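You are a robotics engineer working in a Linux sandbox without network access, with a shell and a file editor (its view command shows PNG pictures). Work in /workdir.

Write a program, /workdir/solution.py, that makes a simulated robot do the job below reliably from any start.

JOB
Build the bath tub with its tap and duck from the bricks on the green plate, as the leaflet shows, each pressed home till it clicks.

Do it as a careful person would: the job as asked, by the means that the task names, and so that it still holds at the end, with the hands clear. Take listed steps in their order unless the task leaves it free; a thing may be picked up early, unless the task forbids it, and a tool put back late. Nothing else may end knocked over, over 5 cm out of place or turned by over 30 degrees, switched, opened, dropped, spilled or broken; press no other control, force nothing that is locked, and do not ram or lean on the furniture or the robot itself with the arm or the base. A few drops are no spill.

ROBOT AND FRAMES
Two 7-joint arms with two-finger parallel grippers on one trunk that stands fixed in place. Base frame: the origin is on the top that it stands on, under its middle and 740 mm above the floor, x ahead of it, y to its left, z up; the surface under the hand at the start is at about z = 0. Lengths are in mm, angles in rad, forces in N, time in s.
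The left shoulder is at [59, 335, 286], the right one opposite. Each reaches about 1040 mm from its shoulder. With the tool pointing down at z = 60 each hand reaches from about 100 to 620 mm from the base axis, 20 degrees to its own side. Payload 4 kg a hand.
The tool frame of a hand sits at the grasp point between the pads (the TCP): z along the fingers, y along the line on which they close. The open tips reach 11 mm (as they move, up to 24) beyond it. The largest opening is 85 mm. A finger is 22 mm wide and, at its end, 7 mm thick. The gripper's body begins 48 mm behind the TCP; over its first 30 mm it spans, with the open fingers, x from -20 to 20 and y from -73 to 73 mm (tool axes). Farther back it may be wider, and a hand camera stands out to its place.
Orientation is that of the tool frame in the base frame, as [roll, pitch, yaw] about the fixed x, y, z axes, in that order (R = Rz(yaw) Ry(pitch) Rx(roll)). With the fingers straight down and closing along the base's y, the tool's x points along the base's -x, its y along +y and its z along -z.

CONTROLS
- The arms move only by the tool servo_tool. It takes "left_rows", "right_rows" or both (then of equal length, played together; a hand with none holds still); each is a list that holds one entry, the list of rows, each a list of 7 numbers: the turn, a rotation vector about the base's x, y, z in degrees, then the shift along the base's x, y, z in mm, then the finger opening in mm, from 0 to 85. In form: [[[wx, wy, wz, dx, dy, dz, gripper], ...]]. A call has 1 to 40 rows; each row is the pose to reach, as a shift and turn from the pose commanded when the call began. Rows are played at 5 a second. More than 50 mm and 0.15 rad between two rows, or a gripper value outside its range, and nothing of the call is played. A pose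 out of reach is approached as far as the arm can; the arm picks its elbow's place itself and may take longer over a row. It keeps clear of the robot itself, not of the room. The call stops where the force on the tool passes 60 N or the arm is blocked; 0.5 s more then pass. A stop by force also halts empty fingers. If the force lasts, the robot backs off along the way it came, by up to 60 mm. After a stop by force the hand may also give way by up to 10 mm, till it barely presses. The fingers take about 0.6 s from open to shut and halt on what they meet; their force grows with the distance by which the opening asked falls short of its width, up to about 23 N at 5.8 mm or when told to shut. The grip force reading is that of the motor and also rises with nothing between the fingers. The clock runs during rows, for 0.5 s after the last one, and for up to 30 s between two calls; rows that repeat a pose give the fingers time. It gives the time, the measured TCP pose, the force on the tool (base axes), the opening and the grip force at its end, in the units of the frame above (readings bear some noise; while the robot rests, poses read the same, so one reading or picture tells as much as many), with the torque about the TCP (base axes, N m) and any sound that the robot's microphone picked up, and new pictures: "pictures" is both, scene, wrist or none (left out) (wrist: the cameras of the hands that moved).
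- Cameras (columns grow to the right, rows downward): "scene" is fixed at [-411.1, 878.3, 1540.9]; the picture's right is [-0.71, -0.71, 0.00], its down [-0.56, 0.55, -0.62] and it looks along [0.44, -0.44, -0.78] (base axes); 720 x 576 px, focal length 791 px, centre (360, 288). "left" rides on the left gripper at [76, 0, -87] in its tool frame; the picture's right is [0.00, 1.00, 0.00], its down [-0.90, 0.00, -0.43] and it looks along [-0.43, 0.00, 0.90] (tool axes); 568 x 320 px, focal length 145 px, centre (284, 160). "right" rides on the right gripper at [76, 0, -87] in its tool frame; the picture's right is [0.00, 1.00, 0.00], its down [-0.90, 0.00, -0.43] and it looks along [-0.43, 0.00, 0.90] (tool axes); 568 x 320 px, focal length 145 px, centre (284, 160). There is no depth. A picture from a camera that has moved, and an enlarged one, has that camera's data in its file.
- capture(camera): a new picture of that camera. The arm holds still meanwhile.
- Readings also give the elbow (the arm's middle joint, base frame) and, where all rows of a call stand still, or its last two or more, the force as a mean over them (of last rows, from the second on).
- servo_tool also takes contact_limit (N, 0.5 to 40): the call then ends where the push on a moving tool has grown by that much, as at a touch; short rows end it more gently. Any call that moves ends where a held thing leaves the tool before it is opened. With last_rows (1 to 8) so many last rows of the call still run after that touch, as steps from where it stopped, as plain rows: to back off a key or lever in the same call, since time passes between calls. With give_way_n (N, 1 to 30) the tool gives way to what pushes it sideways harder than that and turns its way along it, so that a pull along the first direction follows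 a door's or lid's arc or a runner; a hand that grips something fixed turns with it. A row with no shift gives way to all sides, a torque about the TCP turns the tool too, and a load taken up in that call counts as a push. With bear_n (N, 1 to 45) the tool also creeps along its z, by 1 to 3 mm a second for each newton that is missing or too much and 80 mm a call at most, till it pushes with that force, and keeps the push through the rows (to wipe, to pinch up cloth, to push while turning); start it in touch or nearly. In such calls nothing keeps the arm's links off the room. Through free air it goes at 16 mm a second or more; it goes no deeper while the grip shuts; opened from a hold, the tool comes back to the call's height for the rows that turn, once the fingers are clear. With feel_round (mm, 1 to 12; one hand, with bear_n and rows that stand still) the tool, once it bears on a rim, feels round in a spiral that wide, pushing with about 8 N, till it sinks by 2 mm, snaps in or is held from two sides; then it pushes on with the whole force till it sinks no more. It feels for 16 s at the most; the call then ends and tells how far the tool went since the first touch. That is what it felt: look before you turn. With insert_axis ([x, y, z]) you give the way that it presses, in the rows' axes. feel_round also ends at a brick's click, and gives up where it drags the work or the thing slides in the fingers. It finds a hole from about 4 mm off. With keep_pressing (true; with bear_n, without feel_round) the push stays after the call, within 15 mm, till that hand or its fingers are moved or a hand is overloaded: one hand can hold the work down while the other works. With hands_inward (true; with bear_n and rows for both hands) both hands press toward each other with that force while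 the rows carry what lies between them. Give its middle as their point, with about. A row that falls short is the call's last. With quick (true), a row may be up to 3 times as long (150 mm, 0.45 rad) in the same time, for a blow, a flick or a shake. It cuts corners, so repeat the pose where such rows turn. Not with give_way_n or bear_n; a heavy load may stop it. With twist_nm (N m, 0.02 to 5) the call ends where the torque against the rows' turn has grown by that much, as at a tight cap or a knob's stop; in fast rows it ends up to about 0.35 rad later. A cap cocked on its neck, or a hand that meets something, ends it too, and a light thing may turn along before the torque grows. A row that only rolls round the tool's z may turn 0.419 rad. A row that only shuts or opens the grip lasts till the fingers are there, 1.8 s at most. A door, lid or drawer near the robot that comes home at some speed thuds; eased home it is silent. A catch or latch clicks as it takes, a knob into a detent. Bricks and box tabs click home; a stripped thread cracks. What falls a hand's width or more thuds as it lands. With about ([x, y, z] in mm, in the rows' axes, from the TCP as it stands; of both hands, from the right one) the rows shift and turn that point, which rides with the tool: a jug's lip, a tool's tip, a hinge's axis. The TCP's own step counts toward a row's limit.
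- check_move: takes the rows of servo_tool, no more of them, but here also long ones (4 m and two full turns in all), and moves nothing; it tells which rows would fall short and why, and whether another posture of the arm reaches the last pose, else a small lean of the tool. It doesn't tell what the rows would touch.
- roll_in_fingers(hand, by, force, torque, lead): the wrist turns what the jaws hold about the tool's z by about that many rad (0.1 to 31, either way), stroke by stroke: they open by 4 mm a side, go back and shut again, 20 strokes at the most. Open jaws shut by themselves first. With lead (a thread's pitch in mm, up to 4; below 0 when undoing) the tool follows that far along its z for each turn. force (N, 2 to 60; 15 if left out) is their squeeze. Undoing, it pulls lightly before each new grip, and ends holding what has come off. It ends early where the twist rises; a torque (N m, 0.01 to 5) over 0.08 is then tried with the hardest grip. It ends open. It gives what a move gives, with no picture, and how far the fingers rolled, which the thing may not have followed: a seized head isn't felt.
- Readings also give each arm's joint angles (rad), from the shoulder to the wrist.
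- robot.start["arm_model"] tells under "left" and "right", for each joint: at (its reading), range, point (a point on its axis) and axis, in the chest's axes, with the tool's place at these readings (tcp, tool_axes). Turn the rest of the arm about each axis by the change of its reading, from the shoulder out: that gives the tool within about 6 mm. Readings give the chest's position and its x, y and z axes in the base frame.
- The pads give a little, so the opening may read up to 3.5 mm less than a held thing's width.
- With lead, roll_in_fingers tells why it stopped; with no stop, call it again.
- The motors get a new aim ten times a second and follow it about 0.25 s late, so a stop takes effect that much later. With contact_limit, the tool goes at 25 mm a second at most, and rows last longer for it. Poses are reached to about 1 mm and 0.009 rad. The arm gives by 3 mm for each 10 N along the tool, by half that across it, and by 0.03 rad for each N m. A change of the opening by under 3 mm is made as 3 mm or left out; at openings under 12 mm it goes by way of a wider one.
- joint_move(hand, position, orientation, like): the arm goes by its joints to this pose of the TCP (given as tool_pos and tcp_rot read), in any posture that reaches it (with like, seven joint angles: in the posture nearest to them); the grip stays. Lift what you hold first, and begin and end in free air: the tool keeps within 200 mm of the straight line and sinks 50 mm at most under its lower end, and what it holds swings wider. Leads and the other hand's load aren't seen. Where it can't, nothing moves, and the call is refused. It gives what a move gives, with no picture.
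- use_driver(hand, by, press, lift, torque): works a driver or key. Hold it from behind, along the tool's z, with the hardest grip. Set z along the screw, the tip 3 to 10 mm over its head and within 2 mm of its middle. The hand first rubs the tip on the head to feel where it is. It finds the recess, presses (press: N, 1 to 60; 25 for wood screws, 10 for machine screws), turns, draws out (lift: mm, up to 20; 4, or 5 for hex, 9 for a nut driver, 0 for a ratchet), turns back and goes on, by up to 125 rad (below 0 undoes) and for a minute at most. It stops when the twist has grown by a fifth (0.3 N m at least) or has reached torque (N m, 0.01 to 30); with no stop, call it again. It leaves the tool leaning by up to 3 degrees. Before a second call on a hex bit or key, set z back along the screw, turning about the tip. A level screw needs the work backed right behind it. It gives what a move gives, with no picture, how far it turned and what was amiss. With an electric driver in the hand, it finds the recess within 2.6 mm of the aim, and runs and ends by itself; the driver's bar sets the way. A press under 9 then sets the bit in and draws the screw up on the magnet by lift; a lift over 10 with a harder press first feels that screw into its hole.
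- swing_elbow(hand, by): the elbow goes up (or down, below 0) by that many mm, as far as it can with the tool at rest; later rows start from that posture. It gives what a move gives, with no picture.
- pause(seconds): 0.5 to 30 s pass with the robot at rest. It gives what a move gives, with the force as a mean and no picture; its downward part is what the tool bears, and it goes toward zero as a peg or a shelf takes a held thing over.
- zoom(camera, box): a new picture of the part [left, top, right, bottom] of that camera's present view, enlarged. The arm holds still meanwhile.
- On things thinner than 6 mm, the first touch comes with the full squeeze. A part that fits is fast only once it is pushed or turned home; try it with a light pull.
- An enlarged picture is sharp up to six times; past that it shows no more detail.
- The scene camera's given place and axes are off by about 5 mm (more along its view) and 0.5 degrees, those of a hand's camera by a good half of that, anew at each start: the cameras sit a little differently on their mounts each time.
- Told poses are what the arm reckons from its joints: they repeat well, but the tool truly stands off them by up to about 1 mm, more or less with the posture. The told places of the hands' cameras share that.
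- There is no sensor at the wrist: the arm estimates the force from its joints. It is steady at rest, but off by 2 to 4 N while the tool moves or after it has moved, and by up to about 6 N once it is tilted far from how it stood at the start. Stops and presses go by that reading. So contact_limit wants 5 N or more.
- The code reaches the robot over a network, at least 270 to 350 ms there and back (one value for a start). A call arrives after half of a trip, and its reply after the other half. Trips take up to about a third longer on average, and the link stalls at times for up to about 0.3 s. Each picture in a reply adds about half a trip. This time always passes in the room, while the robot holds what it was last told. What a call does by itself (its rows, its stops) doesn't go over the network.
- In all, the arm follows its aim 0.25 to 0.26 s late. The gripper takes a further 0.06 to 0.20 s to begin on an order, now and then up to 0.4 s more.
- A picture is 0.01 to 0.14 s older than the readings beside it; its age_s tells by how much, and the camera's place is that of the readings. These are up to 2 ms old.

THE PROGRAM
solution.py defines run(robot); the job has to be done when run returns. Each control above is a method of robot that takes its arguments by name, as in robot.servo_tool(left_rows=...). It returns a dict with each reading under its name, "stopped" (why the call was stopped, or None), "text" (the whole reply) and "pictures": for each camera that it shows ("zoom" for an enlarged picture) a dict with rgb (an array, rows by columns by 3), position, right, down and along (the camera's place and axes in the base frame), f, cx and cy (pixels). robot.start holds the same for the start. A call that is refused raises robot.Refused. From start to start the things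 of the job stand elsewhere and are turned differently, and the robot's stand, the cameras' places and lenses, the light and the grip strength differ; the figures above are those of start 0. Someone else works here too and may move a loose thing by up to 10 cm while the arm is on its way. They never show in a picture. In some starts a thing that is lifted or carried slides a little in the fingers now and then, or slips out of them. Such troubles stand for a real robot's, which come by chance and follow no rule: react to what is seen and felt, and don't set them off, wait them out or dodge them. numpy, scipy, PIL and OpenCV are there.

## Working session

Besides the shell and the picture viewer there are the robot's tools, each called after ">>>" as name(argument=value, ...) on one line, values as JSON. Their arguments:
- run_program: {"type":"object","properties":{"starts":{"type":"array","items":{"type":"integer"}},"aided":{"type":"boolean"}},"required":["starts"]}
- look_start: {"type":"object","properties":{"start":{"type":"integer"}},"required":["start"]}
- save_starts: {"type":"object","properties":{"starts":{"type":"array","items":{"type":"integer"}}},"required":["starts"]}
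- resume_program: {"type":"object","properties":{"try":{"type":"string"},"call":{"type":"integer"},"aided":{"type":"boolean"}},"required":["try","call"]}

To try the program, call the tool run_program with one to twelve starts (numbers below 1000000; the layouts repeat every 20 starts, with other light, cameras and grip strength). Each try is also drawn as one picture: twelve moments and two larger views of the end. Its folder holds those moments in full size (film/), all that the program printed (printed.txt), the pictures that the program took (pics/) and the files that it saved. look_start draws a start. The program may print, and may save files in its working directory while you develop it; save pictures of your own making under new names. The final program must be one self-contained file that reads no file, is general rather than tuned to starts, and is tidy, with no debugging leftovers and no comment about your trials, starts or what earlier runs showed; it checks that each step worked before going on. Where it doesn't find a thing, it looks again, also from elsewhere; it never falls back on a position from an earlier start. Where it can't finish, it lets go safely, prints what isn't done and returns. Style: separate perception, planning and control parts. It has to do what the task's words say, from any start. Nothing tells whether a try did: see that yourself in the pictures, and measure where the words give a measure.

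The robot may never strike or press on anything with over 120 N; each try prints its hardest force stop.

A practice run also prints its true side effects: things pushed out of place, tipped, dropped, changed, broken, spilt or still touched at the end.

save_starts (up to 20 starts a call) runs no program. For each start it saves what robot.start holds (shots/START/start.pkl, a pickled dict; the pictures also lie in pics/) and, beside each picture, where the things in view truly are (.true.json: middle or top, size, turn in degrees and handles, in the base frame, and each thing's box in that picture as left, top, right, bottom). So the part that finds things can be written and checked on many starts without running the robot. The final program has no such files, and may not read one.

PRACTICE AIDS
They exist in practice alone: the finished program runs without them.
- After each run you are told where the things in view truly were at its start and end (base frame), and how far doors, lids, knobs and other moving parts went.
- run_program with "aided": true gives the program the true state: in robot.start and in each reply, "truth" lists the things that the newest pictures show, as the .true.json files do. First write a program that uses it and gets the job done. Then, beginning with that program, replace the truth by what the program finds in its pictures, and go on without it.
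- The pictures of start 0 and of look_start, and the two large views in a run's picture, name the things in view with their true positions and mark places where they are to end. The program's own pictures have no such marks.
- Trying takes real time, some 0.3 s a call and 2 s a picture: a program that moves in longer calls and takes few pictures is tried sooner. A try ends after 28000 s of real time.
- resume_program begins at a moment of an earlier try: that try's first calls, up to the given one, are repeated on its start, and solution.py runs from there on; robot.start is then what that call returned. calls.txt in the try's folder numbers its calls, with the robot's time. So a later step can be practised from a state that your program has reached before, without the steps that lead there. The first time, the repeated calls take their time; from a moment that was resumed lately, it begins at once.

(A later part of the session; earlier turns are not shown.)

```bash
cd /workdir; for d in runs/01[89]_start* runs/02[345]_start*; do c=$(grep '  \. ' $d/log.txt | grep -o 'click' | wc -l); p=$(grep '  \. ' $d/log.txt | grep -o 'pop' | wc -l); t=$(grep '  \. ' $d/log.txt | grep -o 'thud' | wc -l); echo -n "${d#runs/}:$c-$p t$t  "; done | sed 's/_start/:/g' | fold -w 200; echo; awk '/===== 1 /{f=1} /===== 3 /{f=0} f' runs/025_start502/log.txt | grep -v '  piece \|  work ' | cut -c1-200 | head -120
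```

```text
018:200:2-0 t0  018:201:14-1 t0  018:203:14-0 t0  018:207:18-4 t0  018:209:14-0 t0  018:212:14-0 t0  018:215:14-0 t0  018:216:14-0 t0  018:218:14-0 t0  018:219:14-0 t0  019:300:14-0 t0  019:301:14-0 t
0  019:302:14-0 t0  019:304:14-0 t0  019:306:9-0 t0  019:309:14-0 t0  019:312:14-0 t0  019:314:15-1 t0  019:316:14-0 t0  019:317:14-0 t0  023:400:14-0 t0  023:401:14-0 t0  023:402:14-0 t0  023:403:14-
0 t0  023:404:15-1 t0  023:405:14-0 t0  023:406:14-0 t0  023:407:14-0 t0  023:408:14-0 t0  023:409:14-0 t0  023:410:14-0 t0  023:411:14-0 t0  024:412:15-1 t0  024:413:14-0 t0  024:414:14-0 t0  024:415
:14-0 t0  024:416:14-0 t0  024:417:14-0 t0  024:418:14-0 t1  024:419:14-0 t0  024:421:14-0 t0  024:423:14-0 t0  024:429:14-0 t0  024:438:14-0 t0  025:500:14-0 t0  025:501:14-0 t0  025:502:15-1 t0  025
:503:14-0 t0  025:504:14-0 t0  025:505:14-0 t0  025:506:14-0 t0  025:507:14-0 t0  025:508:14-0 t0  025:509:14-0 t0  025:510:14-0 t0  025:511:15-1 t0  
[78 144s p40] ===== 1 pink round brick
[78 144s p40] approach
[78 144s p40] plan left pink round brick at [328.3, -158.7, 6.0] yaw-129.4 t0.0 s0.84  direct=True open46 tool [328.3, -158.7, 37.2] yaw-39.4 t0.0
[79 148s p40]   . l 11r [-26.8, -214.3, -5.5] -> [328.3, -159.2, 86.6] yaw-39.4 t0.5 F[0.2 1.1 0.4] o46.4 g0.0   
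[81 148s p42] plan left pink round brick at [326.9, -158.8, 5.1] yaw-39.0 t0.0 s0.88  direct=True open46 tool [326.9, -158.8, 36.3] yaw-39.0 t0.0
[81 148s p42] pick
[82 152s p42]   . l 3r [-1.4, 0.4, -26.3] -> [326.1, -158.7, 60.7] yaw-39.4 t0.2 F[0.1 0.9 1.1] o46.4 g0.0   
[83 154s p42]   . l 6r [0.8, -0.1, -24.4] -> [327.6, -159.0, 35.4] yaw-38.9 t0.3 F[-0.3 -0.7  0.9] o46.4 g0.1   
[84 156s p42]   . l 2r [0.0, 0.0, 0.0] -> [327.6, -159.0, 35.6] yaw-38.9 t0.3 F[-0.3 -0.6  1. ] o31.6 g31.7   
[85 158s p42]   . l 5r [-0.7, 0.2, 24.7] -> [327.1, -158.7, 61.0] yaw-38.9 t0.2 F[ 1.4 -0.2 -0.1] o31.6 g31.6   
[85 158s p42] place
[86 161s p42]   . l 12r [120.4, 184.6, 26.1] -> [447.8, 26.1, 86.8] yaw-17.1 t0.1 F[ 0.7 -0.6 -0.2] o31.6 g31.9   
[88 161s p44]   sight: piece in target [-0.99, -0.76, 43.82] r[-0.22, -0.03, -0.57] tips in piece [0.98 1.19 7.54]
[89 166s p44]   . l 12r [1.1, 0.4, -38.0] -> [447.7, 26.7, 48.6] yaw-16.6 t0.1 F[0.7 0.7 1.7] o31.6 g31.5   
[91 166s p46]   sight: piece in target [-1.05, -0.19, 6.1] r[-0.17, 0.01, -0.07] tips in piece [0.62 1.05 6.98]
[92 168s p46]   . l 3r [1.1, -0.1, -0.3] -> [449.7, 26.4, 49.0] yaw-16.6 t0.1 F[0.3 1.1 1.5] o31.6 g31.4   
[94 168s p48]   sight: piece in target [0.71, 0.03, 6.16] r[-0.12, -0.01, -0.12] tips in piece [1.06 1.18 7.42]
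[95 171s p48]   . l 3r [-0.7, 0.2, -0.3] -> [448.9, 27.2, 47.9] yaw-16.6 t0.1 F[-0.7  0.1  0.1] o31.6 g31.6   
[97 171s p50]   sight: piece in target [-0.32, 0.44, 5.16] r[-0.25, -0.02, -0.01] tips in piece [1.01 1.23 7.43]
[98 173s p50]   . l 2r [0.2, -0.5, -0.5] -> [448.9, 25.6, 47.6] yaw-16.6 t0.1 F[0.1 0.6 1.1] o31.6 g31.8   
[98 173s p50] press 24.0
[99 175s p50]   . l 6r [-0.6, 0.5, -6.0] -> [448.8, 26.1, 45.1] yaw-16.7 t0.3 F[-0.7  0.5  8.4] o31.6 g31.8  pop 
[100 177s p50]   . l 5r [-0.4, 0.3, -4.2] -> [448.8, 25.9, 42.4] yaw-16.6 t0.2 F[-0.7  1.6 10.9] o31.6 g31.9  click 
[101 179s p50]   . l 4r [-0.4, 0.3, -3.5] -> [448.8, 25.9, 42.3] yaw-16.6 t0.3 F[-0.8  1.8 16. ] o31.6 g32.2   
[102 180s p50]   . l 3r [-0.2, 0.2, -2.3] -> [448.9, 25.9, 42.3] yaw-16.7 t0.4 F[-1.7  2.6 19.7] o31.6 g32.0   
[103 182s p50]   . l 3r [-0.2, 0.2, -2.0] -> [448.9, 25.9, 42.3] yaw-16.7 t0.5 F[-2.8  3.6 23.7] o31.6 g31.7   
[104 184s p50]   . l 4r [1.3, -1.0, 12.7] -> [447.9, 26.4, 42.2] yaw-16.6 t0.3 F[0.1 0.4 1.6] o31.6 g31.6   
[106 184s p52]   sight: piece in target [-0.15, -0.06, -0.16] r[-0.21, 0.05, 0.17] tips in piece [0.63 0.99 6.97]
[107 186s p52]   . l 2r [0.0, 0.0, 0.0] -> [448.3, 26.4, 42.6] yaw-16.6 t0.2 F[-0.6  0.2  1.4] o46.4 g0.1   
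[108 188s p52]   . l 5r [0.0, 0.0, 50.0] -> [448.3, 26.5, 92.9] yaw-16.6 t0.1 F[ 0.4  0.6 -0.5] o46.4 g0.0   
[108 188s p52] secure; clicks 0
[110 188s p54] push_home
[111 191s p54]   . l 2r [0.0, 0.0, 0.0] -> [448.2, 26.6, 92.6] yaw-16.6 t0.1 F[ 0.5  0.6 -0.5] o0.0 g26.0   
[112 193s p54]   . l 3r [-0.8, -1.6, -26.9] -> [447.9, 25.3, 65.3] yaw-16.6 t0.2 F[0.6 0.7 1.7] o0.0 g25.3   
[112 193s p54] press 46.0
[113 195s p54]   . l 6r [-0.6, 0.5, -6.0] -> [447.1, 25.6, 59.8] yaw-16.6 t0.2 F[0.5 0.7 1.6] o0.0 g26.2   
[114 197s p54]   . l 6r [-0.6, 0.5, -6.0] -> [447.5, 26.1, 59.4] yaw-16.6 t0.4 F[-0.4  3.7 15.1] o0.0 g25.9   
[115 199s p54]   . l 6r [-0.6, 0.5, -6.0] -> [447.7, 26.6, 59.2] yaw-16.6 t0.2 F[-3.7  5.8 25. ] o0.0 g22.2   
[116 201s p54]   . l 6r [-0.6, 0.5, -5.7] -> [447.8, 26.5, 59.1] yaw-16.5 t0.3 F[-4.9  6.7 33.4] o0.0 g22.4   
[117 203s p54]   . l 4r [-0.4, 0.3, -3.6] -> [447.8, 26.4, 59.1] yaw-16.5 t0.5 F[-5.5  7.3 40.6] o0.0 g22.2   
[118 204s p54]   . l 3r [-0.2, 0.2, -2.0] -> [447.9, 26.3, 59.0] yaw-16.5 t0.5 F[-6.5  8.  44.4] o0.0 g22.2   
[119 206s p54]   . l 3r [-0.2, 0.2, -2.0] -> [448.0, 26.2, 59.0] yaw-16.5 t0.6 F[-6.2  7.8 47.6] o0.0 g21.7   
[120 208s p54]   . l 4r [2.6, -2.0, 25.0] -> [446.6, 25.8, 59.5] yaw-16.6 t0.1 F[0.8 0.8 1.2] o0.0 g25.8   
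[121 209s p54]   . l 2r [0.8, -0.8, 10.2] -> [448.0, 24.7, 69.4] yaw-17.1 t0.1 F[0.2 1.4 0. ] o0.0 g25.5   
[122 210s p54]   . l 3r [0.3, 1.8, 23.5] -> [447.9, 27.0, 93.4] yaw-16.6 t0.1 F[ 0.3 -0.1 -0.7] o0.0 g25.9   
[123 212s p54]   . l 2r [0.0, 0.0, 0.0] -> [447.9, 27.0, 93.1] yaw-16.6 t0.1 F[ 0.3 -0.2 -0.8] o46.0 g0.0   
[125 212s p56] push_home
[126 215s p56]   . l 2r [0.0, 0.0, 0.0] -> [447.9, 27.0, 93.1] yaw-16.6 t0.2 F[ 0.4  0.  -0.7] o0.0 g25.5   
[127 217s p56]   . l 3r [-0.4, -1.5, -27.2] -> [448.1, 25.1, 66.0] yaw-16.0 t0.3 F[-0.5  0.1  1.8] o0.0 g25.3   
[127 217s p56] press 46.0
[128 219s p56]   . l 6r [-0.6, 0.5, -6.0] -> [447.5, 25.5, 59.4] yaw-16.1 t0.3 F[0.  0.1 1.9] o0.0 g25.6   
[129 221s p56]   . l 6r [-0.6, 0.5, -6.0] -> [447.7, 26.3, 59.2] yaw-16.1 t0.5 F[-1.9  3.2 15.8] o0.0 g25.6   
[130 223s p56]   . l 6r [-0.6, 0.5, -6.0] -> [447.7, 26.6, 59.0] yaw-16.1 t0.5 F[-4.   5.4 24.7] o0.0 g25.9   
[131 225s p56]   . l 6r [-0.6, 0.5, -5.8] -> [447.8, 26.6, 58.8] yaw-16.1 t0.7 F[-5.5  6.3 34.1] o0.0 g25.7   
[132 227s p56]   . l 4r [-0.4, 0.3, -3.4] -> [447.9, 26.5, 58.7] yaw-16.0 t0.9 F[-5.4  6.5 39.5] o0.0 g25.6   
[133 228s p56]   . l 3r [-0.2, 0.2, -2.1] -> [448.0, 26.4, 58.7] yaw-16.0 t1.0 F[-6.4  7.7 43.8] o0.0 g25.3   
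[134 230s p56]   . l 3r [-0.2, 0.2, -2.0] -> [448.0, 26.3, 58.7] yaw-16.0 t1.0 F[-6.3  7.4 46.4] o0.0 g21.7   
[135 232s p56]   . l 4r [2.5, -1.9, 24.0] -> [447.1, 26.3, 59.6] yaw-16.1 t0.3 F[-1.6  2.9  7.2] o0.0 g25.6   
[136 233s p56]   . l 2r [0.4, -0.8, 10.3] -> [447.1, 25.0, 68.9] yaw-16.6 t0.2 F[ 0.4  0.6 -0.5] o0.0 g25.5   
[137 234s p56]   . l 2r [0.4, 0.5, -3.0] -> [448.2, 26.0, 65.4] yaw-16.1 t0.3 F[-0.3  0.9  0.7] o0.0 g25.9   
[137 234s p56] press 46.0
[138 236s p56]   . l 6r [-0.6, 0.5, -6.0] -> [447.7, 26.4, 59.8] yaw-16.1 t0.3 F[0.5 0.3 2. ] o0.0 g25.8   
[139 238s p56]   . l 6r [-0.6, 0.5, -6.0] -> [448.0, 26.8, 59.6] yaw-16.1 t0.2 F[-0.4  2.5 15.5] o0.0 g25.7   
[140 240s p56]   . l 6r [-0.6, 0.5, -6.0] -> [447.7, 26.9, 59.1] yaw-16.1 t0.5 F[-2.8  4.4 23.7] o0.0 g25.8   
[141 242s p56]   . l 6r [-0.6, 0.5, -5.8] -> [447.8, 26.8, 58.9] yaw-16.1 t0.6 F[-4.3  6.1 35.4] o0.0 g25.7   
[142 244s p56]   . l 4r [-0.3, 0.2, -2.8] -> [447.8, 26.8, 58.8] yaw-16.1 t0.9 F[-4.4  6.3 39.6] o0.0 g21.2   
[143 245s p56]   . l 3r [-0.2, 0.2, -2.0] -> [447.9, 26.6, 58.8] yaw-16.1 t0.9 F[-5.4  7.3 43.6] o0.0 g22.1   
[144 247s p56]   . l 3r [-0.2, 0.2, -2.0] -> [448.0, 26.5, 58.8] yaw-16.1 t1.1 F[-5.2  7.2 46.9] o0.0 g21.8   
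[145 249s p56]   . l 4r [2.5, -1.9, 24.0] -> [446.9, 26.4, 59.5] yaw-16.1 t0.3 F[0.3 0.4 1.4] o0.0 g25.5   
[146 250s p56]   . l 2r [0.6, -0.9, 10.4] -> [448.7, 25.6, 69.9] yaw-16.6 t0.1 F[-0.3 -0.2  0.3] o0.0 g26.2   
[147 251s p56]   . l 3r [-0.4, 0.9, 23.0] -> [447.6, 26.7, 92.6] yaw-16.6 t0.2 F[-0.8 -0.5 -1.4] o0.0 g26.2   
[148 253s p56]   . l 2r [0.0, 0.0, 0.0] -> [447.6, 26.8, 92.2] yaw-16.6 t0.2 F[-1.  -0.3 -1.3] o46.0 g0.0   
[150 253s p58] built 2
[150 253s p58] ===== 2 white 2x8 brick
[150 253s p58] approach
[150 253s p58] plan left white 2x8 brick at [407.5, -195.4, 6.0] yaw-68.4 t0.0 s0.83  direct=True open46 tool [407.5, -195.4, 37.2] yaw-68.4 t0.0
[151 257s p58]   . l 12r [-40.1, -222.2, -5.0] -> [407.3, -195.4, 87.6] yaw-68.1 t0.1 F[-0.3  0.5  1.6] o46.0 g0.2   
[153 257s p60] plan left white 2x8 brick at [406.9, -196.4, 5.8] yaw111.8 t0.0 s0.89  direct=True open46 tool [406.9, -196.4, 37.0] yaw-68.2 t0.0
[153 257s p60] pick
[154 261s p60]   . l 3r [-0.4, -1.0, -26.6] -> [407.0, -196.6, 61.0] yaw-68.6 t0.0 F[0.5 0.4 1.5] o46.0 g0.1   
[155 263s p60]   . l 6r [-0.1, 0.2, -24.0] -> [407.1, -196.6, 37.3] yaw-68.0 t0.1 F[-0.4  0.6  1.4] o46.0 g0.0   
[156 264s p60]   . l 2r [0.0, 0.0, 0.0] -> [407.2, -196.6, 37.4] yaw-68.0 t0.1 F[-0.4  0.6  1.3] o31.6 g32.1   
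[157 266s p60]   . l 4r [-0.3, 0.2, 23.6] -> [406.8, -196.2, 60.8] yaw-68.0 t0.1 F[-0.5  0.5 -0.9] o31.6 g31.6   
[157 266s p60] place
[158 270s p60]   . l 13r [-6.0, 235.4, 26.1] -> [400.6, 39.5, 86.2] yaw-15.3 t0.1 F[-0.2  0.4  0.4] o31.6 g31.9   [0.9, 0.6, 0.3, 1.8, -0.2, 0.7, -0.2]
[160 270s p62]   sight: piece in target [-1.43, -1.1, 23.52] r[-0.02, 0.19, -0.16] tips in piece [0.93 1.5  8.11]
[161 273s p62]   . l 7r [1.7, 0.7, -17.7] -> [402.6, 39.6, 69.3] yaw-15.3 t0.1 F[-1.4  0.5  2.1] o31.6 g31.9   
[163 273s p64]   sight: piece in target [0.54, -0.34, 6.35] r[-0.06, 0.31, -0.18] tips in piece [1.12 1.28 8.62]
[164 276s p64]   . l 2r [-0.4, 0.5, -1.7] -> [402.0, 39.8, 66.7] yaw-15.3 t0.1 F[-0.3 -1.4  1.3] o31.6 g32.4   
[164 276s p64] press 24.0
[165 278s p64]   . l 6r [-0.6, 0.5, -6.0] -> [402.0, 40.0, 66.2] yaw-15.3 t0.1 F[-1.2  0.7 11.2] o31.6 g31.8  click 
[166 279s p64]   . l 4r [0.5, -0.5, 5.5] -> [401.5, 40.1, 67.0] yaw-15.3 t0.1 F[ 0.3 -0.4 -0.2] o31.6 g32.5   
[167 281s p64]   . l 2r [0.0, 0.0, 0.0] -> [401.6, 40.0, 67.0] yaw-15.3 t0.1 F[ 0.1 -0.5  0.7] o45.6 g0.1   
[168 283s p64]   . l 5r [0.0, 0.0, 50.0] -> [402.1, 40.5, 117.0] yaw-15.3 t0.2 F[-0.4  0.6 -0.2] o45.6 g0.0   
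[168 283s p64] secure; clicks 1
[170 283s p66] push_home
[171 286s p66]   . l 2r [0.0, 0.0, 0.0] -> [402.2, 40.5, 117.0] yaw-15.3 t0.1 F[-0.4  0.6 -0.2] o0.0 g25.3   
[172 288s p66]   . l 4r [-2.0, -1.4, -32.0] -> [399.8, 38.6, 84.6] yaw-15.3 t0.2 F[0.4 0.9 2. ] o0.0 g25.3   
[172 288s p66] press 46.0
[173 290s p66]   . l 6r [-0.6, 0.5, -6.0] -> [399.5, 38.8, 81.8] yaw-15.3 t0.1 F[-0.8  1.4  8.1] o0.0 g26.1   
[174 292s p66]   . l 6r [-0.6, 0.5, -6.0] -> [398.8, 36.6, 80.0] yaw-15.4 t0.4 F[-2.3  0.3 16.3] o0.0 g22.0   
[175 294s p66]   . l 6r [-0.6, 0.5, -6.0] -> [398.9, 36.8, 79.5] yaw-15.4 t0.6 F[-4.   0.8 26.7] o0.0 g22.3   
[176 296s p66]   . l 6r [-0.5, 0.5, -5.3] -> [399.1, 36.9, 79.6] yaw-15.4 t0.8 F[-4.1  3.1 36.2] o0.0 g21.7   
[177 298s p66]   . l 4r [-0.3, 0.2, -2.9] -> [399.6, 38.8, 78.4] yaw-15.4 t0.7 F[-6.   5.1 41.2] o0.0 g25.9  click 
[178 300s p66]   . l 4r [2.0, -1.7, 20.1] -> [399.3, 39.2, 78.7] yaw-15.3 t0.1 F[ 0.4 -0.4  1.5] o0.0 g25.2   
[179 301s p66]   . l 2r [0.9, -0.1, 10.3] -> [399.7, 39.3, 88.7] yaw-15.3 t0.2 F[ 1.1  0.6 -0.1] o0.0 g26.0   
[180 302s p66]   . l 3r [2.4, 1.2, 28.3] -> [402.1, 40.8, 117.4] yaw-15.3 t0.3 F[ 0.1  0.7 -0.2] o0.0 g24.8   
[181 304s p66]   . l 2r [0.0, 0.0, 0.0] -> [402.0, 40.9, 117.1] yaw-15.3 t0.3 F[ 0.2  0.5 -0.3] o45.6 g0.0   
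[183 304s p68] built 3
```

```bash
cd /workdir; grep -h '  \. ' runs/0[12]*_start*/log.txt | grep -E 'click|pop|thud' | sed -E 's/.* g[0-9.]+ //; s/stopped in row.*(click|pop|thud)/STOP \1/' | sed -E 's/\[.*//' | sort | uniq -c | sort -rn | head; awk '/===== 2 /{f=1} /===== 4 /{f=0} f' runs/018_start201/log.txt | grep -E 'click|pop|sight|press|built|secure|=====' | cut -c1-200 | head -60
```

```text
   1057  click 
      8  pop 
      6  thud 
      2  click, pop 
      1 STOP thud 
      1  thud, thud, thud, thud 
      1  click, pop, click 
[122 205s p68] ===== 2 white 2x8 brick
[132 222s p72]   sight: piece in target [0.01, 0.18, 24.42] r[-0.28, -0.04, 0.3] tips in piece [-0.15 -0.68  7.94]
[135 226s p74]   sight: piece in target [-0.32, 0.25, 5.78] r[-0.27, 0.04, -0.21] tips in piece [ 0.25 -0.68  7.72]
[136 228s p74] press 24.0
[138 232s p74]   . l 4r [0.0, 0.0, -3.3] -> [410.7, 96.1, 67.0] yaw-10.8 t0.3 F[-2.8  1.4 19. ] o31.7 g31.0  pop 
[141 233s p76]   sight: piece in target [0.11, 0.38, 4.16] r[-0.31, 0.11, -0.09] tips in piece [-0.41 -0.27  7.67]
[144 236s p78]   sight: piece in target [0.44, 0.07, 9.21] r[-0.33, 0.23, -0.09] tips in piece [ 0.18 -0.6   8.09]
[146 236s p80]   sight: piece in target [0.38, -0.02, 9.23] r[-0.27, 0.1, -0.04] tips in piece [ 0.14 -0.51  7.98]
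[149 240s p82]   sight: piece in target [0.39, 0.16, 5.76] r[-0.27, 0.22, -0.1] tips in piece [ 0.09 -0.62  8.09]
[150 242s p82] press 24.0
[155 250s p82]   . l 3r [0.0, 0.0, -2.0] -> [409.7, 96.1, 62.9] yaw-11.0 t0.5 F[-4.7  1.  22.9] o31.7 g31.1  click 
[158 252s p84]   sight: piece in target [0.18, 0.11, 0.19] r[-0.28, -0.0, -0.1] tips in piece [ 0.57 -1.02  7.63]
[160 256s p84] secure; clicks 0
[164 262s p86] press 46.0
[178 285s p88] press 46.0
[187 304s p88] press 46.0
[196 321s p88] press 46.0
[208 338s p90] built 3
[208 338s p90] ===== 3 white 2x4 brick
[218 354s p94]   sight: piece in target [-0.12, 0.95, 24.63] r[0.04, -0.28, -0.01] tips in piece [ 8.29 -0.65  8.18]
[221 358s p96]   sight: piece in target [-0.45, 0.02, 5.11] r[0.05, -0.29, -0.04] tips in piece [ 7.79 -0.59  7.68]
[222 360s p96] press 24.0
[229 369s p98]   sight: piece in target [0.2, 0.07, 3.52] r[0.05, -0.24, -0.11] tips in piece [ 7.8  -0.42  7.5 ]
[232 371s p100]   sight: piece in target [0.81, -0.45, 6.51] r[0.18, -0.89, -0.06] tips in piece [ 7.99 -0.86  7.58]
[234 371s p102]   sight: piece in target [0.72, -0.54, 6.42] r[0.19, -0.83, -0.1] tips in piece [ 8.07 -0.74  7.72]
[237 375s p104]   sight: piece in target [0.05, -0.17, 6.03] r[0.03, -0.05, 0.4] tips in piece [ 7.84 -0.45  7.61]
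[238 378s p104] press 24.0
[244 385s p106]   sight: piece in target [0.1, 0.1, 0.42] r[-0.09, 0.65, 0.06] tips in piece [ 7.73 -0.92  7.63]
[246 389s p106] secure; clicks 0
[250 394s p108] press 46.0
[253 400s p108]   . l 6r [0.0, 0.0, -6.0] -> [370.8, 104.5, 98.0] yaw-10.7 t0.0 F[-5.5  4.3 26.5] o0.0 g21.3  click 
[259 406s p110] built 4
```

```bash
cd /workdir; awk '/===== 1 /{f=1} /===== 2 /{f=0} f' runs/025_start509/log.txt | cut -c1-220 | head -64; echo ......; grep -n -B3 -A22 "no white 2x4 brick is to be had" runs/025_start511/log.txt | cut -c1-200;  grep -A15 -m1 "SURVEY" runs/025_start511/log.txt | cut -c1-200; grep "] plan" runs/025_start511/log.txt | head -12 | cut -c1-200
```

```text
[76 134s p40] ===== 1 pink round brick
[76 134s p40] approach
[76 134s p40] plan left pink round brick at [198.6, -130.6, 6.0] yaw24.3 t0.0 s0.81  direct=True open46 tool [198.6, -130.6, 42.7] yaw-65.7 t0.0
[77 138s p40]   . l 10r [-88.4, -140.0, -1.0] -> [198.6, -130.5, 93.1] yaw-65.6 t0.3 F[-0.7  0.4 -1.9] o46.0 g0.1   
[79 138s p42] plan left pink round brick at [198.5, -130.1, 5.3] yaw-155.3 t0.0 s0.80  direct=True open46 tool [198.5, -130.1, 42.1] yaw-65.3 t0.0
[79 138s p42] pick
[80 141s p42]   . l 3r [-0.1, 0.4, -27.0] -> [199.1, -130.0, 65.9] yaw-65.1 t0.2 F[-1.3  1.   0. ] o46.0 g0.0   
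[81 143s p42]   . l 6r [-0.6, -0.1, -23.8] -> [198.3, -130.4, 41.8] yaw-65.6 t0.3 F[-1.4  0.4 -0.8] o46.0 g0.1   
[82 145s p42]   . l 2r [0.0, 0.0, 0.0] -> [198.3, -130.5, 41.8] yaw-65.6 t0.3 F[-1.4  0.4 -0.6] o31.6 g44.5   
[83 147s p42]   . l 5r [0.2, 0.4, 24.3] -> [198.8, -130.2, 66.4] yaw-65.1 t0.4 F[-1.2  0.  -0.8] o31.6 g45.0   
[83 147s p42] place
[84 150s p42]   . l 11r [2.1, 181.9, 26.5] -> [200.1, 51.7, 92.5] yaw-26.3 t0.2 F[-0.1  0.4 -0.7] o31.6 g44.6   
[86 150s p44]   piece [-0.11, -0.08, 0.74] r[-0.01, -0.04, 0.17] 0.69/0.70 n151
[86 150s p44]   work [244.1, 31.0, 6.0] yaw153.7 t0.0 moved [0.06, -0.58, -0.12] r[-0.01, 0.09, 0.02] 0.84/0.83 n729
[86 150s p44]   sight: piece in target [0.49, 0.72, 44.08] r[-0.25, -0.05, 0.16] tips in piece [ 0.12  0.08 12.76]
[88 150s p46]   piece [0.06, 0.01, 0.02] r[-0.0, -0.04, 0.02] 0.68/0.70 n151
[88 150s p46]   work [244.1, 31.0, 6.0] yaw153.7 t0.0 moved [0.01, -0.01, 0.0] r[-0.03, -0.04, 0.0] 0.84/0.84 n729
[88 150s p46]   sight: piece in target [0.57, 0.72, 44.07] r[-0.22, -0.05, 0.18] tips in piece [ 0.08  0.07 12.74]
[89 153s p46]   . l 4r [0.0, 0.0, 43.6] -> [200.4, 52.5, 136.4] yaw-26.3 t0.1 F[-1.6 -0.4  0. ] o31.6 g44.3   
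[89 153s p46] set_down
[89 153s p46] set down at [210.0, -60.0, 6.0] yaw153.9 t0.0
[90 156s p46]   . l 8r [9.5, -112.5, -44.4] -> [210.1, -61.1, 92.1] yaw-26.4 t0.5 F[-1.1  0.8 -1.2] o31.6 g44.7   
[92 156s p48]   piece [0.91, -0.42, -1.31] r[-0.0, -0.03, 0.1] 0.66/0.80 n149
[93 160s p48]   . l 4r [0.4, 0.3, -38.8] -> [210.4, -60.6, 52.9] yaw-26.4 t0.3 F[-2.3  0.1 -0.7] o31.6 g44.6   
[94 162s p48]   . l 11r [0.1, -0.2, -19.6] -> [210.6, -60.7, 41.7] yaw-26.4 t0.1 F[-2.3  1.4  0.2] o31.6 g43.9 stopped in row 8 (left hand): the force on the tool changed by as much as was asked; the commanded pose now l
[95 163s p48]   . l 2r [0.0, 0.0, 0.0] -> [210.6, -60.7, 41.6] yaw-26.4 t0.2 F[-2.4  1.5 -0.3] o42.0 g0.0   
[96 165s p48]   . l 5r [-0.1, -0.2, 50.0] -> [210.9, -60.2, 91.8] yaw-26.4 t0.2 F[-0.6  1.2 -1.3] o42.0 g0.1   
[96 165s p48] ===== 1 pink round brick
[96 165s p48] approach
[96 165s p48] plan left pink round brick at [210.1, -59.8, 6.0] yaw153.9 t0.0 s1.00  direct=True open46 tool [210.1, -59.8, 42.7] yaw-26.1 t0.0
[97 167s p48]   . l 4r [-0.8, 0.4, 0.9] -> [209.4, -60.3, 93.0] yaw-26.4 t0.1 F[-0.4  0.6 -1.4] o46.0 g0.0   
[99 167s p50] plan left pink round brick at [210.5, -60.5, 5.4] yaw-26.2 t0.0 s0.84  direct=True open46 tool [210.5, -60.5, 42.2] yaw-26.2 t0.0
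[99 167s p50] pick
[100 170s p50]   . l 3r [1.1, -0.2, -26.8] -> [210.3, -60.0, 65.8] yaw-26.0 t0.2 F[-0.7  0.6 -0.3] o46.0 g0.1   
[101 172s p50]   . l 6r [0.2, -0.5, -23.6] -> [210.8, -60.8, 42.6] yaw-26.0 t0.3 F[-2.2  0.4 -0.8] o46.0 g0.1   
[102 174s p50]   . l 2r [0.0, 0.0, 0.0] -> [210.8, -60.8, 42.6] yaw-26.0 t0.3 F[-2.2  0.4 -0.9] o31.6 g44.7   
[103 176s p50]   . l 4r [-0.3, 0.3, 23.6] -> [210.7, -60.7, 66.2] yaw-26.5 t0.3 F[-0.2 -0.2 -1.7] o31.6 g44.6   
[103 176s p50] place
[104 180s p50]   . l 19r [-9.6, 112.9, 26.5] -> [201.4, 52.1, 93.0] yaw-115.9 t0.2 F[-0.2 -1.2 -1.2] o31.6 g44.8   [0.8, 0.4, -0.4, 2.2, 0.3, 0.5, 0.6]
[106 180s p52]   piece [1.16, 0.35, -0.13] r[-0.05, 0.0, 0.1] 0.70/0.67 n152
[106 180s p52]   work [243.6, 31.1, 6.0] yaw153.7 t0.2 moved [0.49, 0.08, -0.05] r[0.1, 0.22, -0.03] 0.85/0.80 n660
[106 180s p52]   sight: piece in target [-0.02, 0.29, 43.9] r[-0.27, 0.02, 0.52] tips in piece [-1.16 -0.36 13.63]
[108 180s p54]   piece [-0.01, -0.07, 0.02] r[-0.05, 0.0, -0.0] 0.71/0.70 n152
[108 180s p54]   work [243.6, 31.1, 6.0] yaw153.7 t0.2 moved [0.0, -0.01, 0.02] r[-0.01, -0.03, 0.01] 0.86/0.77 n658
[108 180s p54]   sight: piece in target [-0.01, 0.21, 43.88] r[-0.32, 0.05, 0.5] tips in piece [-1.15 -0.3  13.61]
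[109 184s p54]   . l 4r [0.0, 0.0, 43.6] -> [200.9, 52.3, 136.0] yaw-116.3 t0.2 F[-2.   0.3 -1.8] o31.6 g44.8   
[109 184s p54] set_down
[109 184s p54] set down at [210.0, -60.0, 6.0] yaw153.8 t0.0
[110 186s p54]   . l 8r [10.3, -112.5, -43.2] -> [211.0, -60.2, 92.6] yaw-116.3 t0.4 F[-1.9  1.4  0. ] o31.6 g45.2   
[112 186s p56]   piece [-0.5, -0.57, -0.51] r[-0.04, -0.01, 0.13] 0.70/0.83 n150
[113 190s p56]   . l 4r [-0.5, -0.3, -39.2] -> [211.1, -60.7, 53.8] yaw-116.3 t0.3 F[ 0.   0.9 -1. ] o31.6 g45.2   
[114 193s p56]   . l 12r [-0.6, 0.2, -20.4] -> [210.2, -60.7, 42.5] yaw-116.3 t0.0 F[-1.3  2.1 -0.5] o31.6 g45.1 stopped in row 9 (left hand): the force on the tool changed by as much as was asked; the commanded pose now
[115 194s p56]   . l 2r [0.0, 0.0, 0.0] -> [210.3, -60.8, 42.5] yaw-116.3 t0.0 F[-0.8  1.8 -1.1] o42.0 g0.1   
[116 196s p56]   . l 5r [-0.0, 0.0, 50.0] -> [210.4, -60.2, 93.2] yaw-116.3 t0.1 F[-0.2 -1.  -1. ] o42.0 g0.0   
[116 196s p56] ===== 1 pink round brick
[116 196s p56] approach
[116 196s p56] plan left pink round brick at [209.8, -60.2, 6.0] yaw153.9 t0.0 s1.00  direct=True open46 tool [209.5, -64.1, 42.7] yaw-93.6 t0.0
[117 199s p56]   . l 7r [-0.9, -3.9, -0.5] -> [209.4, -64.2, 92.5] yaw-93.7 t0.1 F[-0.4  1.  -0.5] o46.0 g0.1   
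[119 199s p58] plan left pink round brick at [209.7, -60.3, 5.5] yaw153.5 t0.0 s0.86  direct=True open46 tool [209.4, -64.3, 42.2] yaw-94.0 t0.0
[119 199s p58] pick
[120 202s p58]   . l 3r [-0.0, -0.1, -26.3] -> [209.7, -64.0, 65.4] yaw-94.2 t0.2 F[-0.2  1.7  1.1] o46.0 g0.1   
[121 204s p58]   . l 6r [-0.3, -0.3, -23.2] -> [209.5, -64.6, 42.4] yaw-94.3 t0.3 F[-1.8  0.7 -0.2] o46.0 g0.1   
[122 205s p58]   . l 2r [0.0, 0.0, 0.0] -> [209.4, -64.7, 42.6] yaw-93.7 t0.5 F[-2.1  0.5 -0.4] o31.6 g45.6   
[123 207s p58]   . l 4r [-0.0, 0.4, 23.6] -> [209.1, -64.1, 65.7] yaw-94.3 t0.2 F[-1.4  1.  -1.3] o31.6 g44.6   
......
222-[183 333s p78] ===== 5 white 2x4 brick
223-[183 333s p78] approach
224-[183 333s p78] plan None
225:[183 333s p78] SETBACK in approach : no white 2x4 brick is to be had
226-[183 333s p78] take_stock
227-[184 339s p78]   . l 16r [-39.1, 264.5, 211.9] -> [289.0, 270.2, 343.4] yaw0.3 t0.1 F[-1.9  0.8  2.1] o85.0 g0.0   [0.6, -0.2, 0.3, 1.9, 0.1, 1.4, -0.4]
228-[185 343s p78]   . r 14r [39.1, 290.2, 14.8] -> [288.7, -270.0, 343.8] yaw-0.1 t0.1 F[ 2.7 -0.2 -1.9] o84.8 g0.0   [-1.3, -0.5, -0.9, 1.9, -0.4, 1.6, 0.4]
229-[199 343s p92] SURVEY work [329.7, 6.5, 6.2] yaw-149.2 t0.2 board [[494.0, 362.0], [497.0, -358.0], [227.0, -360.0], [224.0, 360.0]] missing []
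230-[199 343s p92]      - grey round brick [184.6, -37.9, 0.0] yaw-155.4 t0.0 0.63
231-[199 343s p92]      - yellow 2x2 brick [212.5, 135.4, 4.1] yaw-157.1 t10.3 0.66
232-[199 343s p92]      - light blue 2x4 plate [292.8, -127.5, 6.0] yaw0.5 t0.0 0.67
233-[199 343s p92]      - orange 2x3 plate [358.4, -355.6, 6.0] yaw-173.4 t0.0 0.70
234-[199 343s p92]      - yellow 2x3 brick [401.8, 405.5, 0.0] yaw10.9 t0.0 0.72
235-[199 343s p92]      - white 2x4 brick [339.3, 177.6, 6.0] yaw105.5 t0.0 0.75
236-[199 343s p92]      - grey 2x3 plate [241.1, 299.1, 6.0] yaw51.8 t0.0 0.76
237-[199 343s p92]      - grey round brick [312.5, -263.7, 6.0] yaw-177.9 t0.0 0.77
238-[199 343s p92]      - light blue 2x4 plate [458.0, 333.6, 6.0] yaw121.2 t0.0 0.88
239-[199 343s p92] ===== 5 white 2x4 brick
240-[199 343s p92] approach
241-[199 343s p92] plan right white 2x4 brick at [339.3, 177.6, 6.0] yaw105.5 t0.0 s0.75  direct=True open46 tool [337.2, 185.3, 37.2] yaw105.5 t0.0
242-[200 363s p92]   . l 14r [-39.0, 289.8, -13.4] -> [249.7, 560.1, 329.9] yaw48.5 t0.6 F[-0.5  1.3  1.1] o85.0 g0.1   [0.2, -0.1, 1.0, 1.8, 0.1, 1.4, -0.1]
243-[201 369s p92]   . r 24r [48.5, 455.3, -256.6] -> [337.2, 185.1, 87.8] yaw105.7 t0.2 F[ 2.   0.2 -0.7] o46.0 g0.0   [-1.7, -1.0, -2.3, 1.3, -0.7, 1.2, 1.3]
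244-[203 369s p94] plan right white 2x4 brick at [340.4, 176.8, 5.6] yaw105.4 t0.0 s0.81  direct=True open46 tool [338.2, 184.6, 36.8] yaw105.4 t0.0
245-[203 369s p94] pick
246-[204 373s p94]   . r 3r [1.0, -0.5, -27.0] -> [338.0, 184.8, 60.1] yaw105.2 t0.2 F[ 1.4  0.4 -1.4] o46.0 g0.2   
247-[205 375s p94]   . r 6r [0.2, -0.2, -23.3] -> [338.4, 184.6, 37.1] yaw105.3 t0.3 F[ 1.1  0.4 -2.7] o46.0 g0.1   
[55 97s p32] SURVEY work [333.0, 3.4, 5.4] yaw-149.3 t0.2 board [[494.0, 362.0], [497.0, -358.0], [227.0, -359.0], [223.0, 360.0]] missing []
[55 97s p32]      - grey round brick [184.5, -37.8, 0.0] yaw114.6 t0.0 0.60
[55 97s p32]      - yellow 2x2 brick [212.6, 135.6, 4.0] yaw112.2 t10.7 0.63
[55 97s p32]      - pink round brick [181.8, -127.5, 0.0] yaw167.0 t0.0 0.64
[55 97s p32]      - light blue 2x4 plate [292.9, -127.5, 6.0] yaw-179.5 t0.0 0.64
[55 97s p32]      - orange 2x3 plate [358.5, -355.7, 6.0] yaw-173.5 t0.0 0.69
[55 97s p32]      - grey 2x3 plate [241.3, 299.6, 6.0] yaw51.5 t0.0 0.70
[55 97s p32]      - grey round brick [312.7, -263.1, 6.0] yaw-178.0 t0.0 0.73
[55 97s p32]      - yellow 2x3 brick [401.7, 405.4, 0.0] yaw11.0 t0.0 0.73
[55 97s p32]      - white 2x4 brick [339.5, 177.3, 6.0] yaw105.7 t0.0 0.74
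[55 97s p32]      - white 2x4 brick [252.7, -217.4, 6.0] yaw-105.0 t0.0 0.76
[55 97s p32]      - white 2x2 brick [399.4, 154.3, 6.0] yaw-90.7 t0.0 0.79
[55 97s p32]      - white 2x8 brick [397.7, -196.8, 6.0] yaw-93.6 t0.0 0.80
[55 97s p32]      - pink round brick [321.9, 340.2, 6.0] yaw-165.8 t0.0 0.82
[55 97s p32]      - light blue 2x4 plate [458.3, 333.7, 6.0] yaw121.0 t0.0 0.88
[55 97s p32] ===== 0 pink round brick
[55 97s p32] plan left pink round brick at [181.8, -127.5, 0.0] yaw167.0 t0.0 s0.64  direct=True open46 tool [181.8, -127.5, 31.2] yaw-13.0 t0.0
[60 125s p34] plan left pink round brick at [179.6, -127.2, -1.0] yaw-103.1 t0.0 s0.70  direct=True open46 tool [179.6, -127.2, 30.2] yaw-13.1 t0.0
[81 157s p42] plan left pink round brick at [321.9, 340.2, 6.0] yaw-165.8 t0.0 s0.82  direct=False open46 tool [325.3, 341.0, 36.5] yaw14.2 t8.6
[84 163s p44] plan left pink round brick at [320.2, 338.6, 5.1] yaw14.6 t0.0 s0.84  direct=False open46 tool [323.5, 339.5, 35.6] yaw14.6 t8.6
[95 187s p46] plan left pink round brick at [390.3, 220.3, 6.0] yaw14.1 t0.0 s1.00  direct=True open46 tool [390.3, 220.3, 37.2] yaw14.1 t0.0
[98 189s p48] plan left pink round brick at [390.7, 220.3, 5.0] yaw14.4 t0.0 s0.78  direct=True open46 tool [390.7, 220.3, 36.3] yaw14.4 t0.0
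[116 220s p54] plan left white 2x8 brick at [397.7, -196.8, 6.0] yaw-93.6 t0.0 s0.80  direct=True open46 tool [397.7, -196.8, 37.2] yaw-93.6 t0.0
[119 225s p56] plan left white 2x8 brick at [396.1, -196.3, 5.7] yaw-93.4 t0.0 s0.87  direct=True open46 tool [396.1, -196.3, 36.9] yaw-93.4 t0.0
[139 258s p62] plan left white 2x4 brick at [252.7, -217.4, 6.0] yaw-105.0 t0.0 s0.76  direct=True open46 tool [254.8, -209.7, 37.2] yaw-105.0 t0.0
[142 266s p64] plan left white 2x4 brick at [251.0, -217.2, 6.0] yaw75.0 t0.0 s0.85  direct=True open46 tool [253.1, -209.4, 37.2] yaw-105.0 t0.0
[162 300s p70] plan left white 2x2 brick at [399.4, 154.3, 6.0] yaw-90.7 t0.0 s0.79  direct=True open46 tool [399.4, 154.3, 37.2] yaw-0.7 t0.0
[165 304s p72] plan left white 2x2 brick at [398.4, 154.2, 5.4] yaw179.3 t0.0 s0.86  direct=True open46 tool [398.4, 154.2, 36.7] yaw-0.7 t0.0
```

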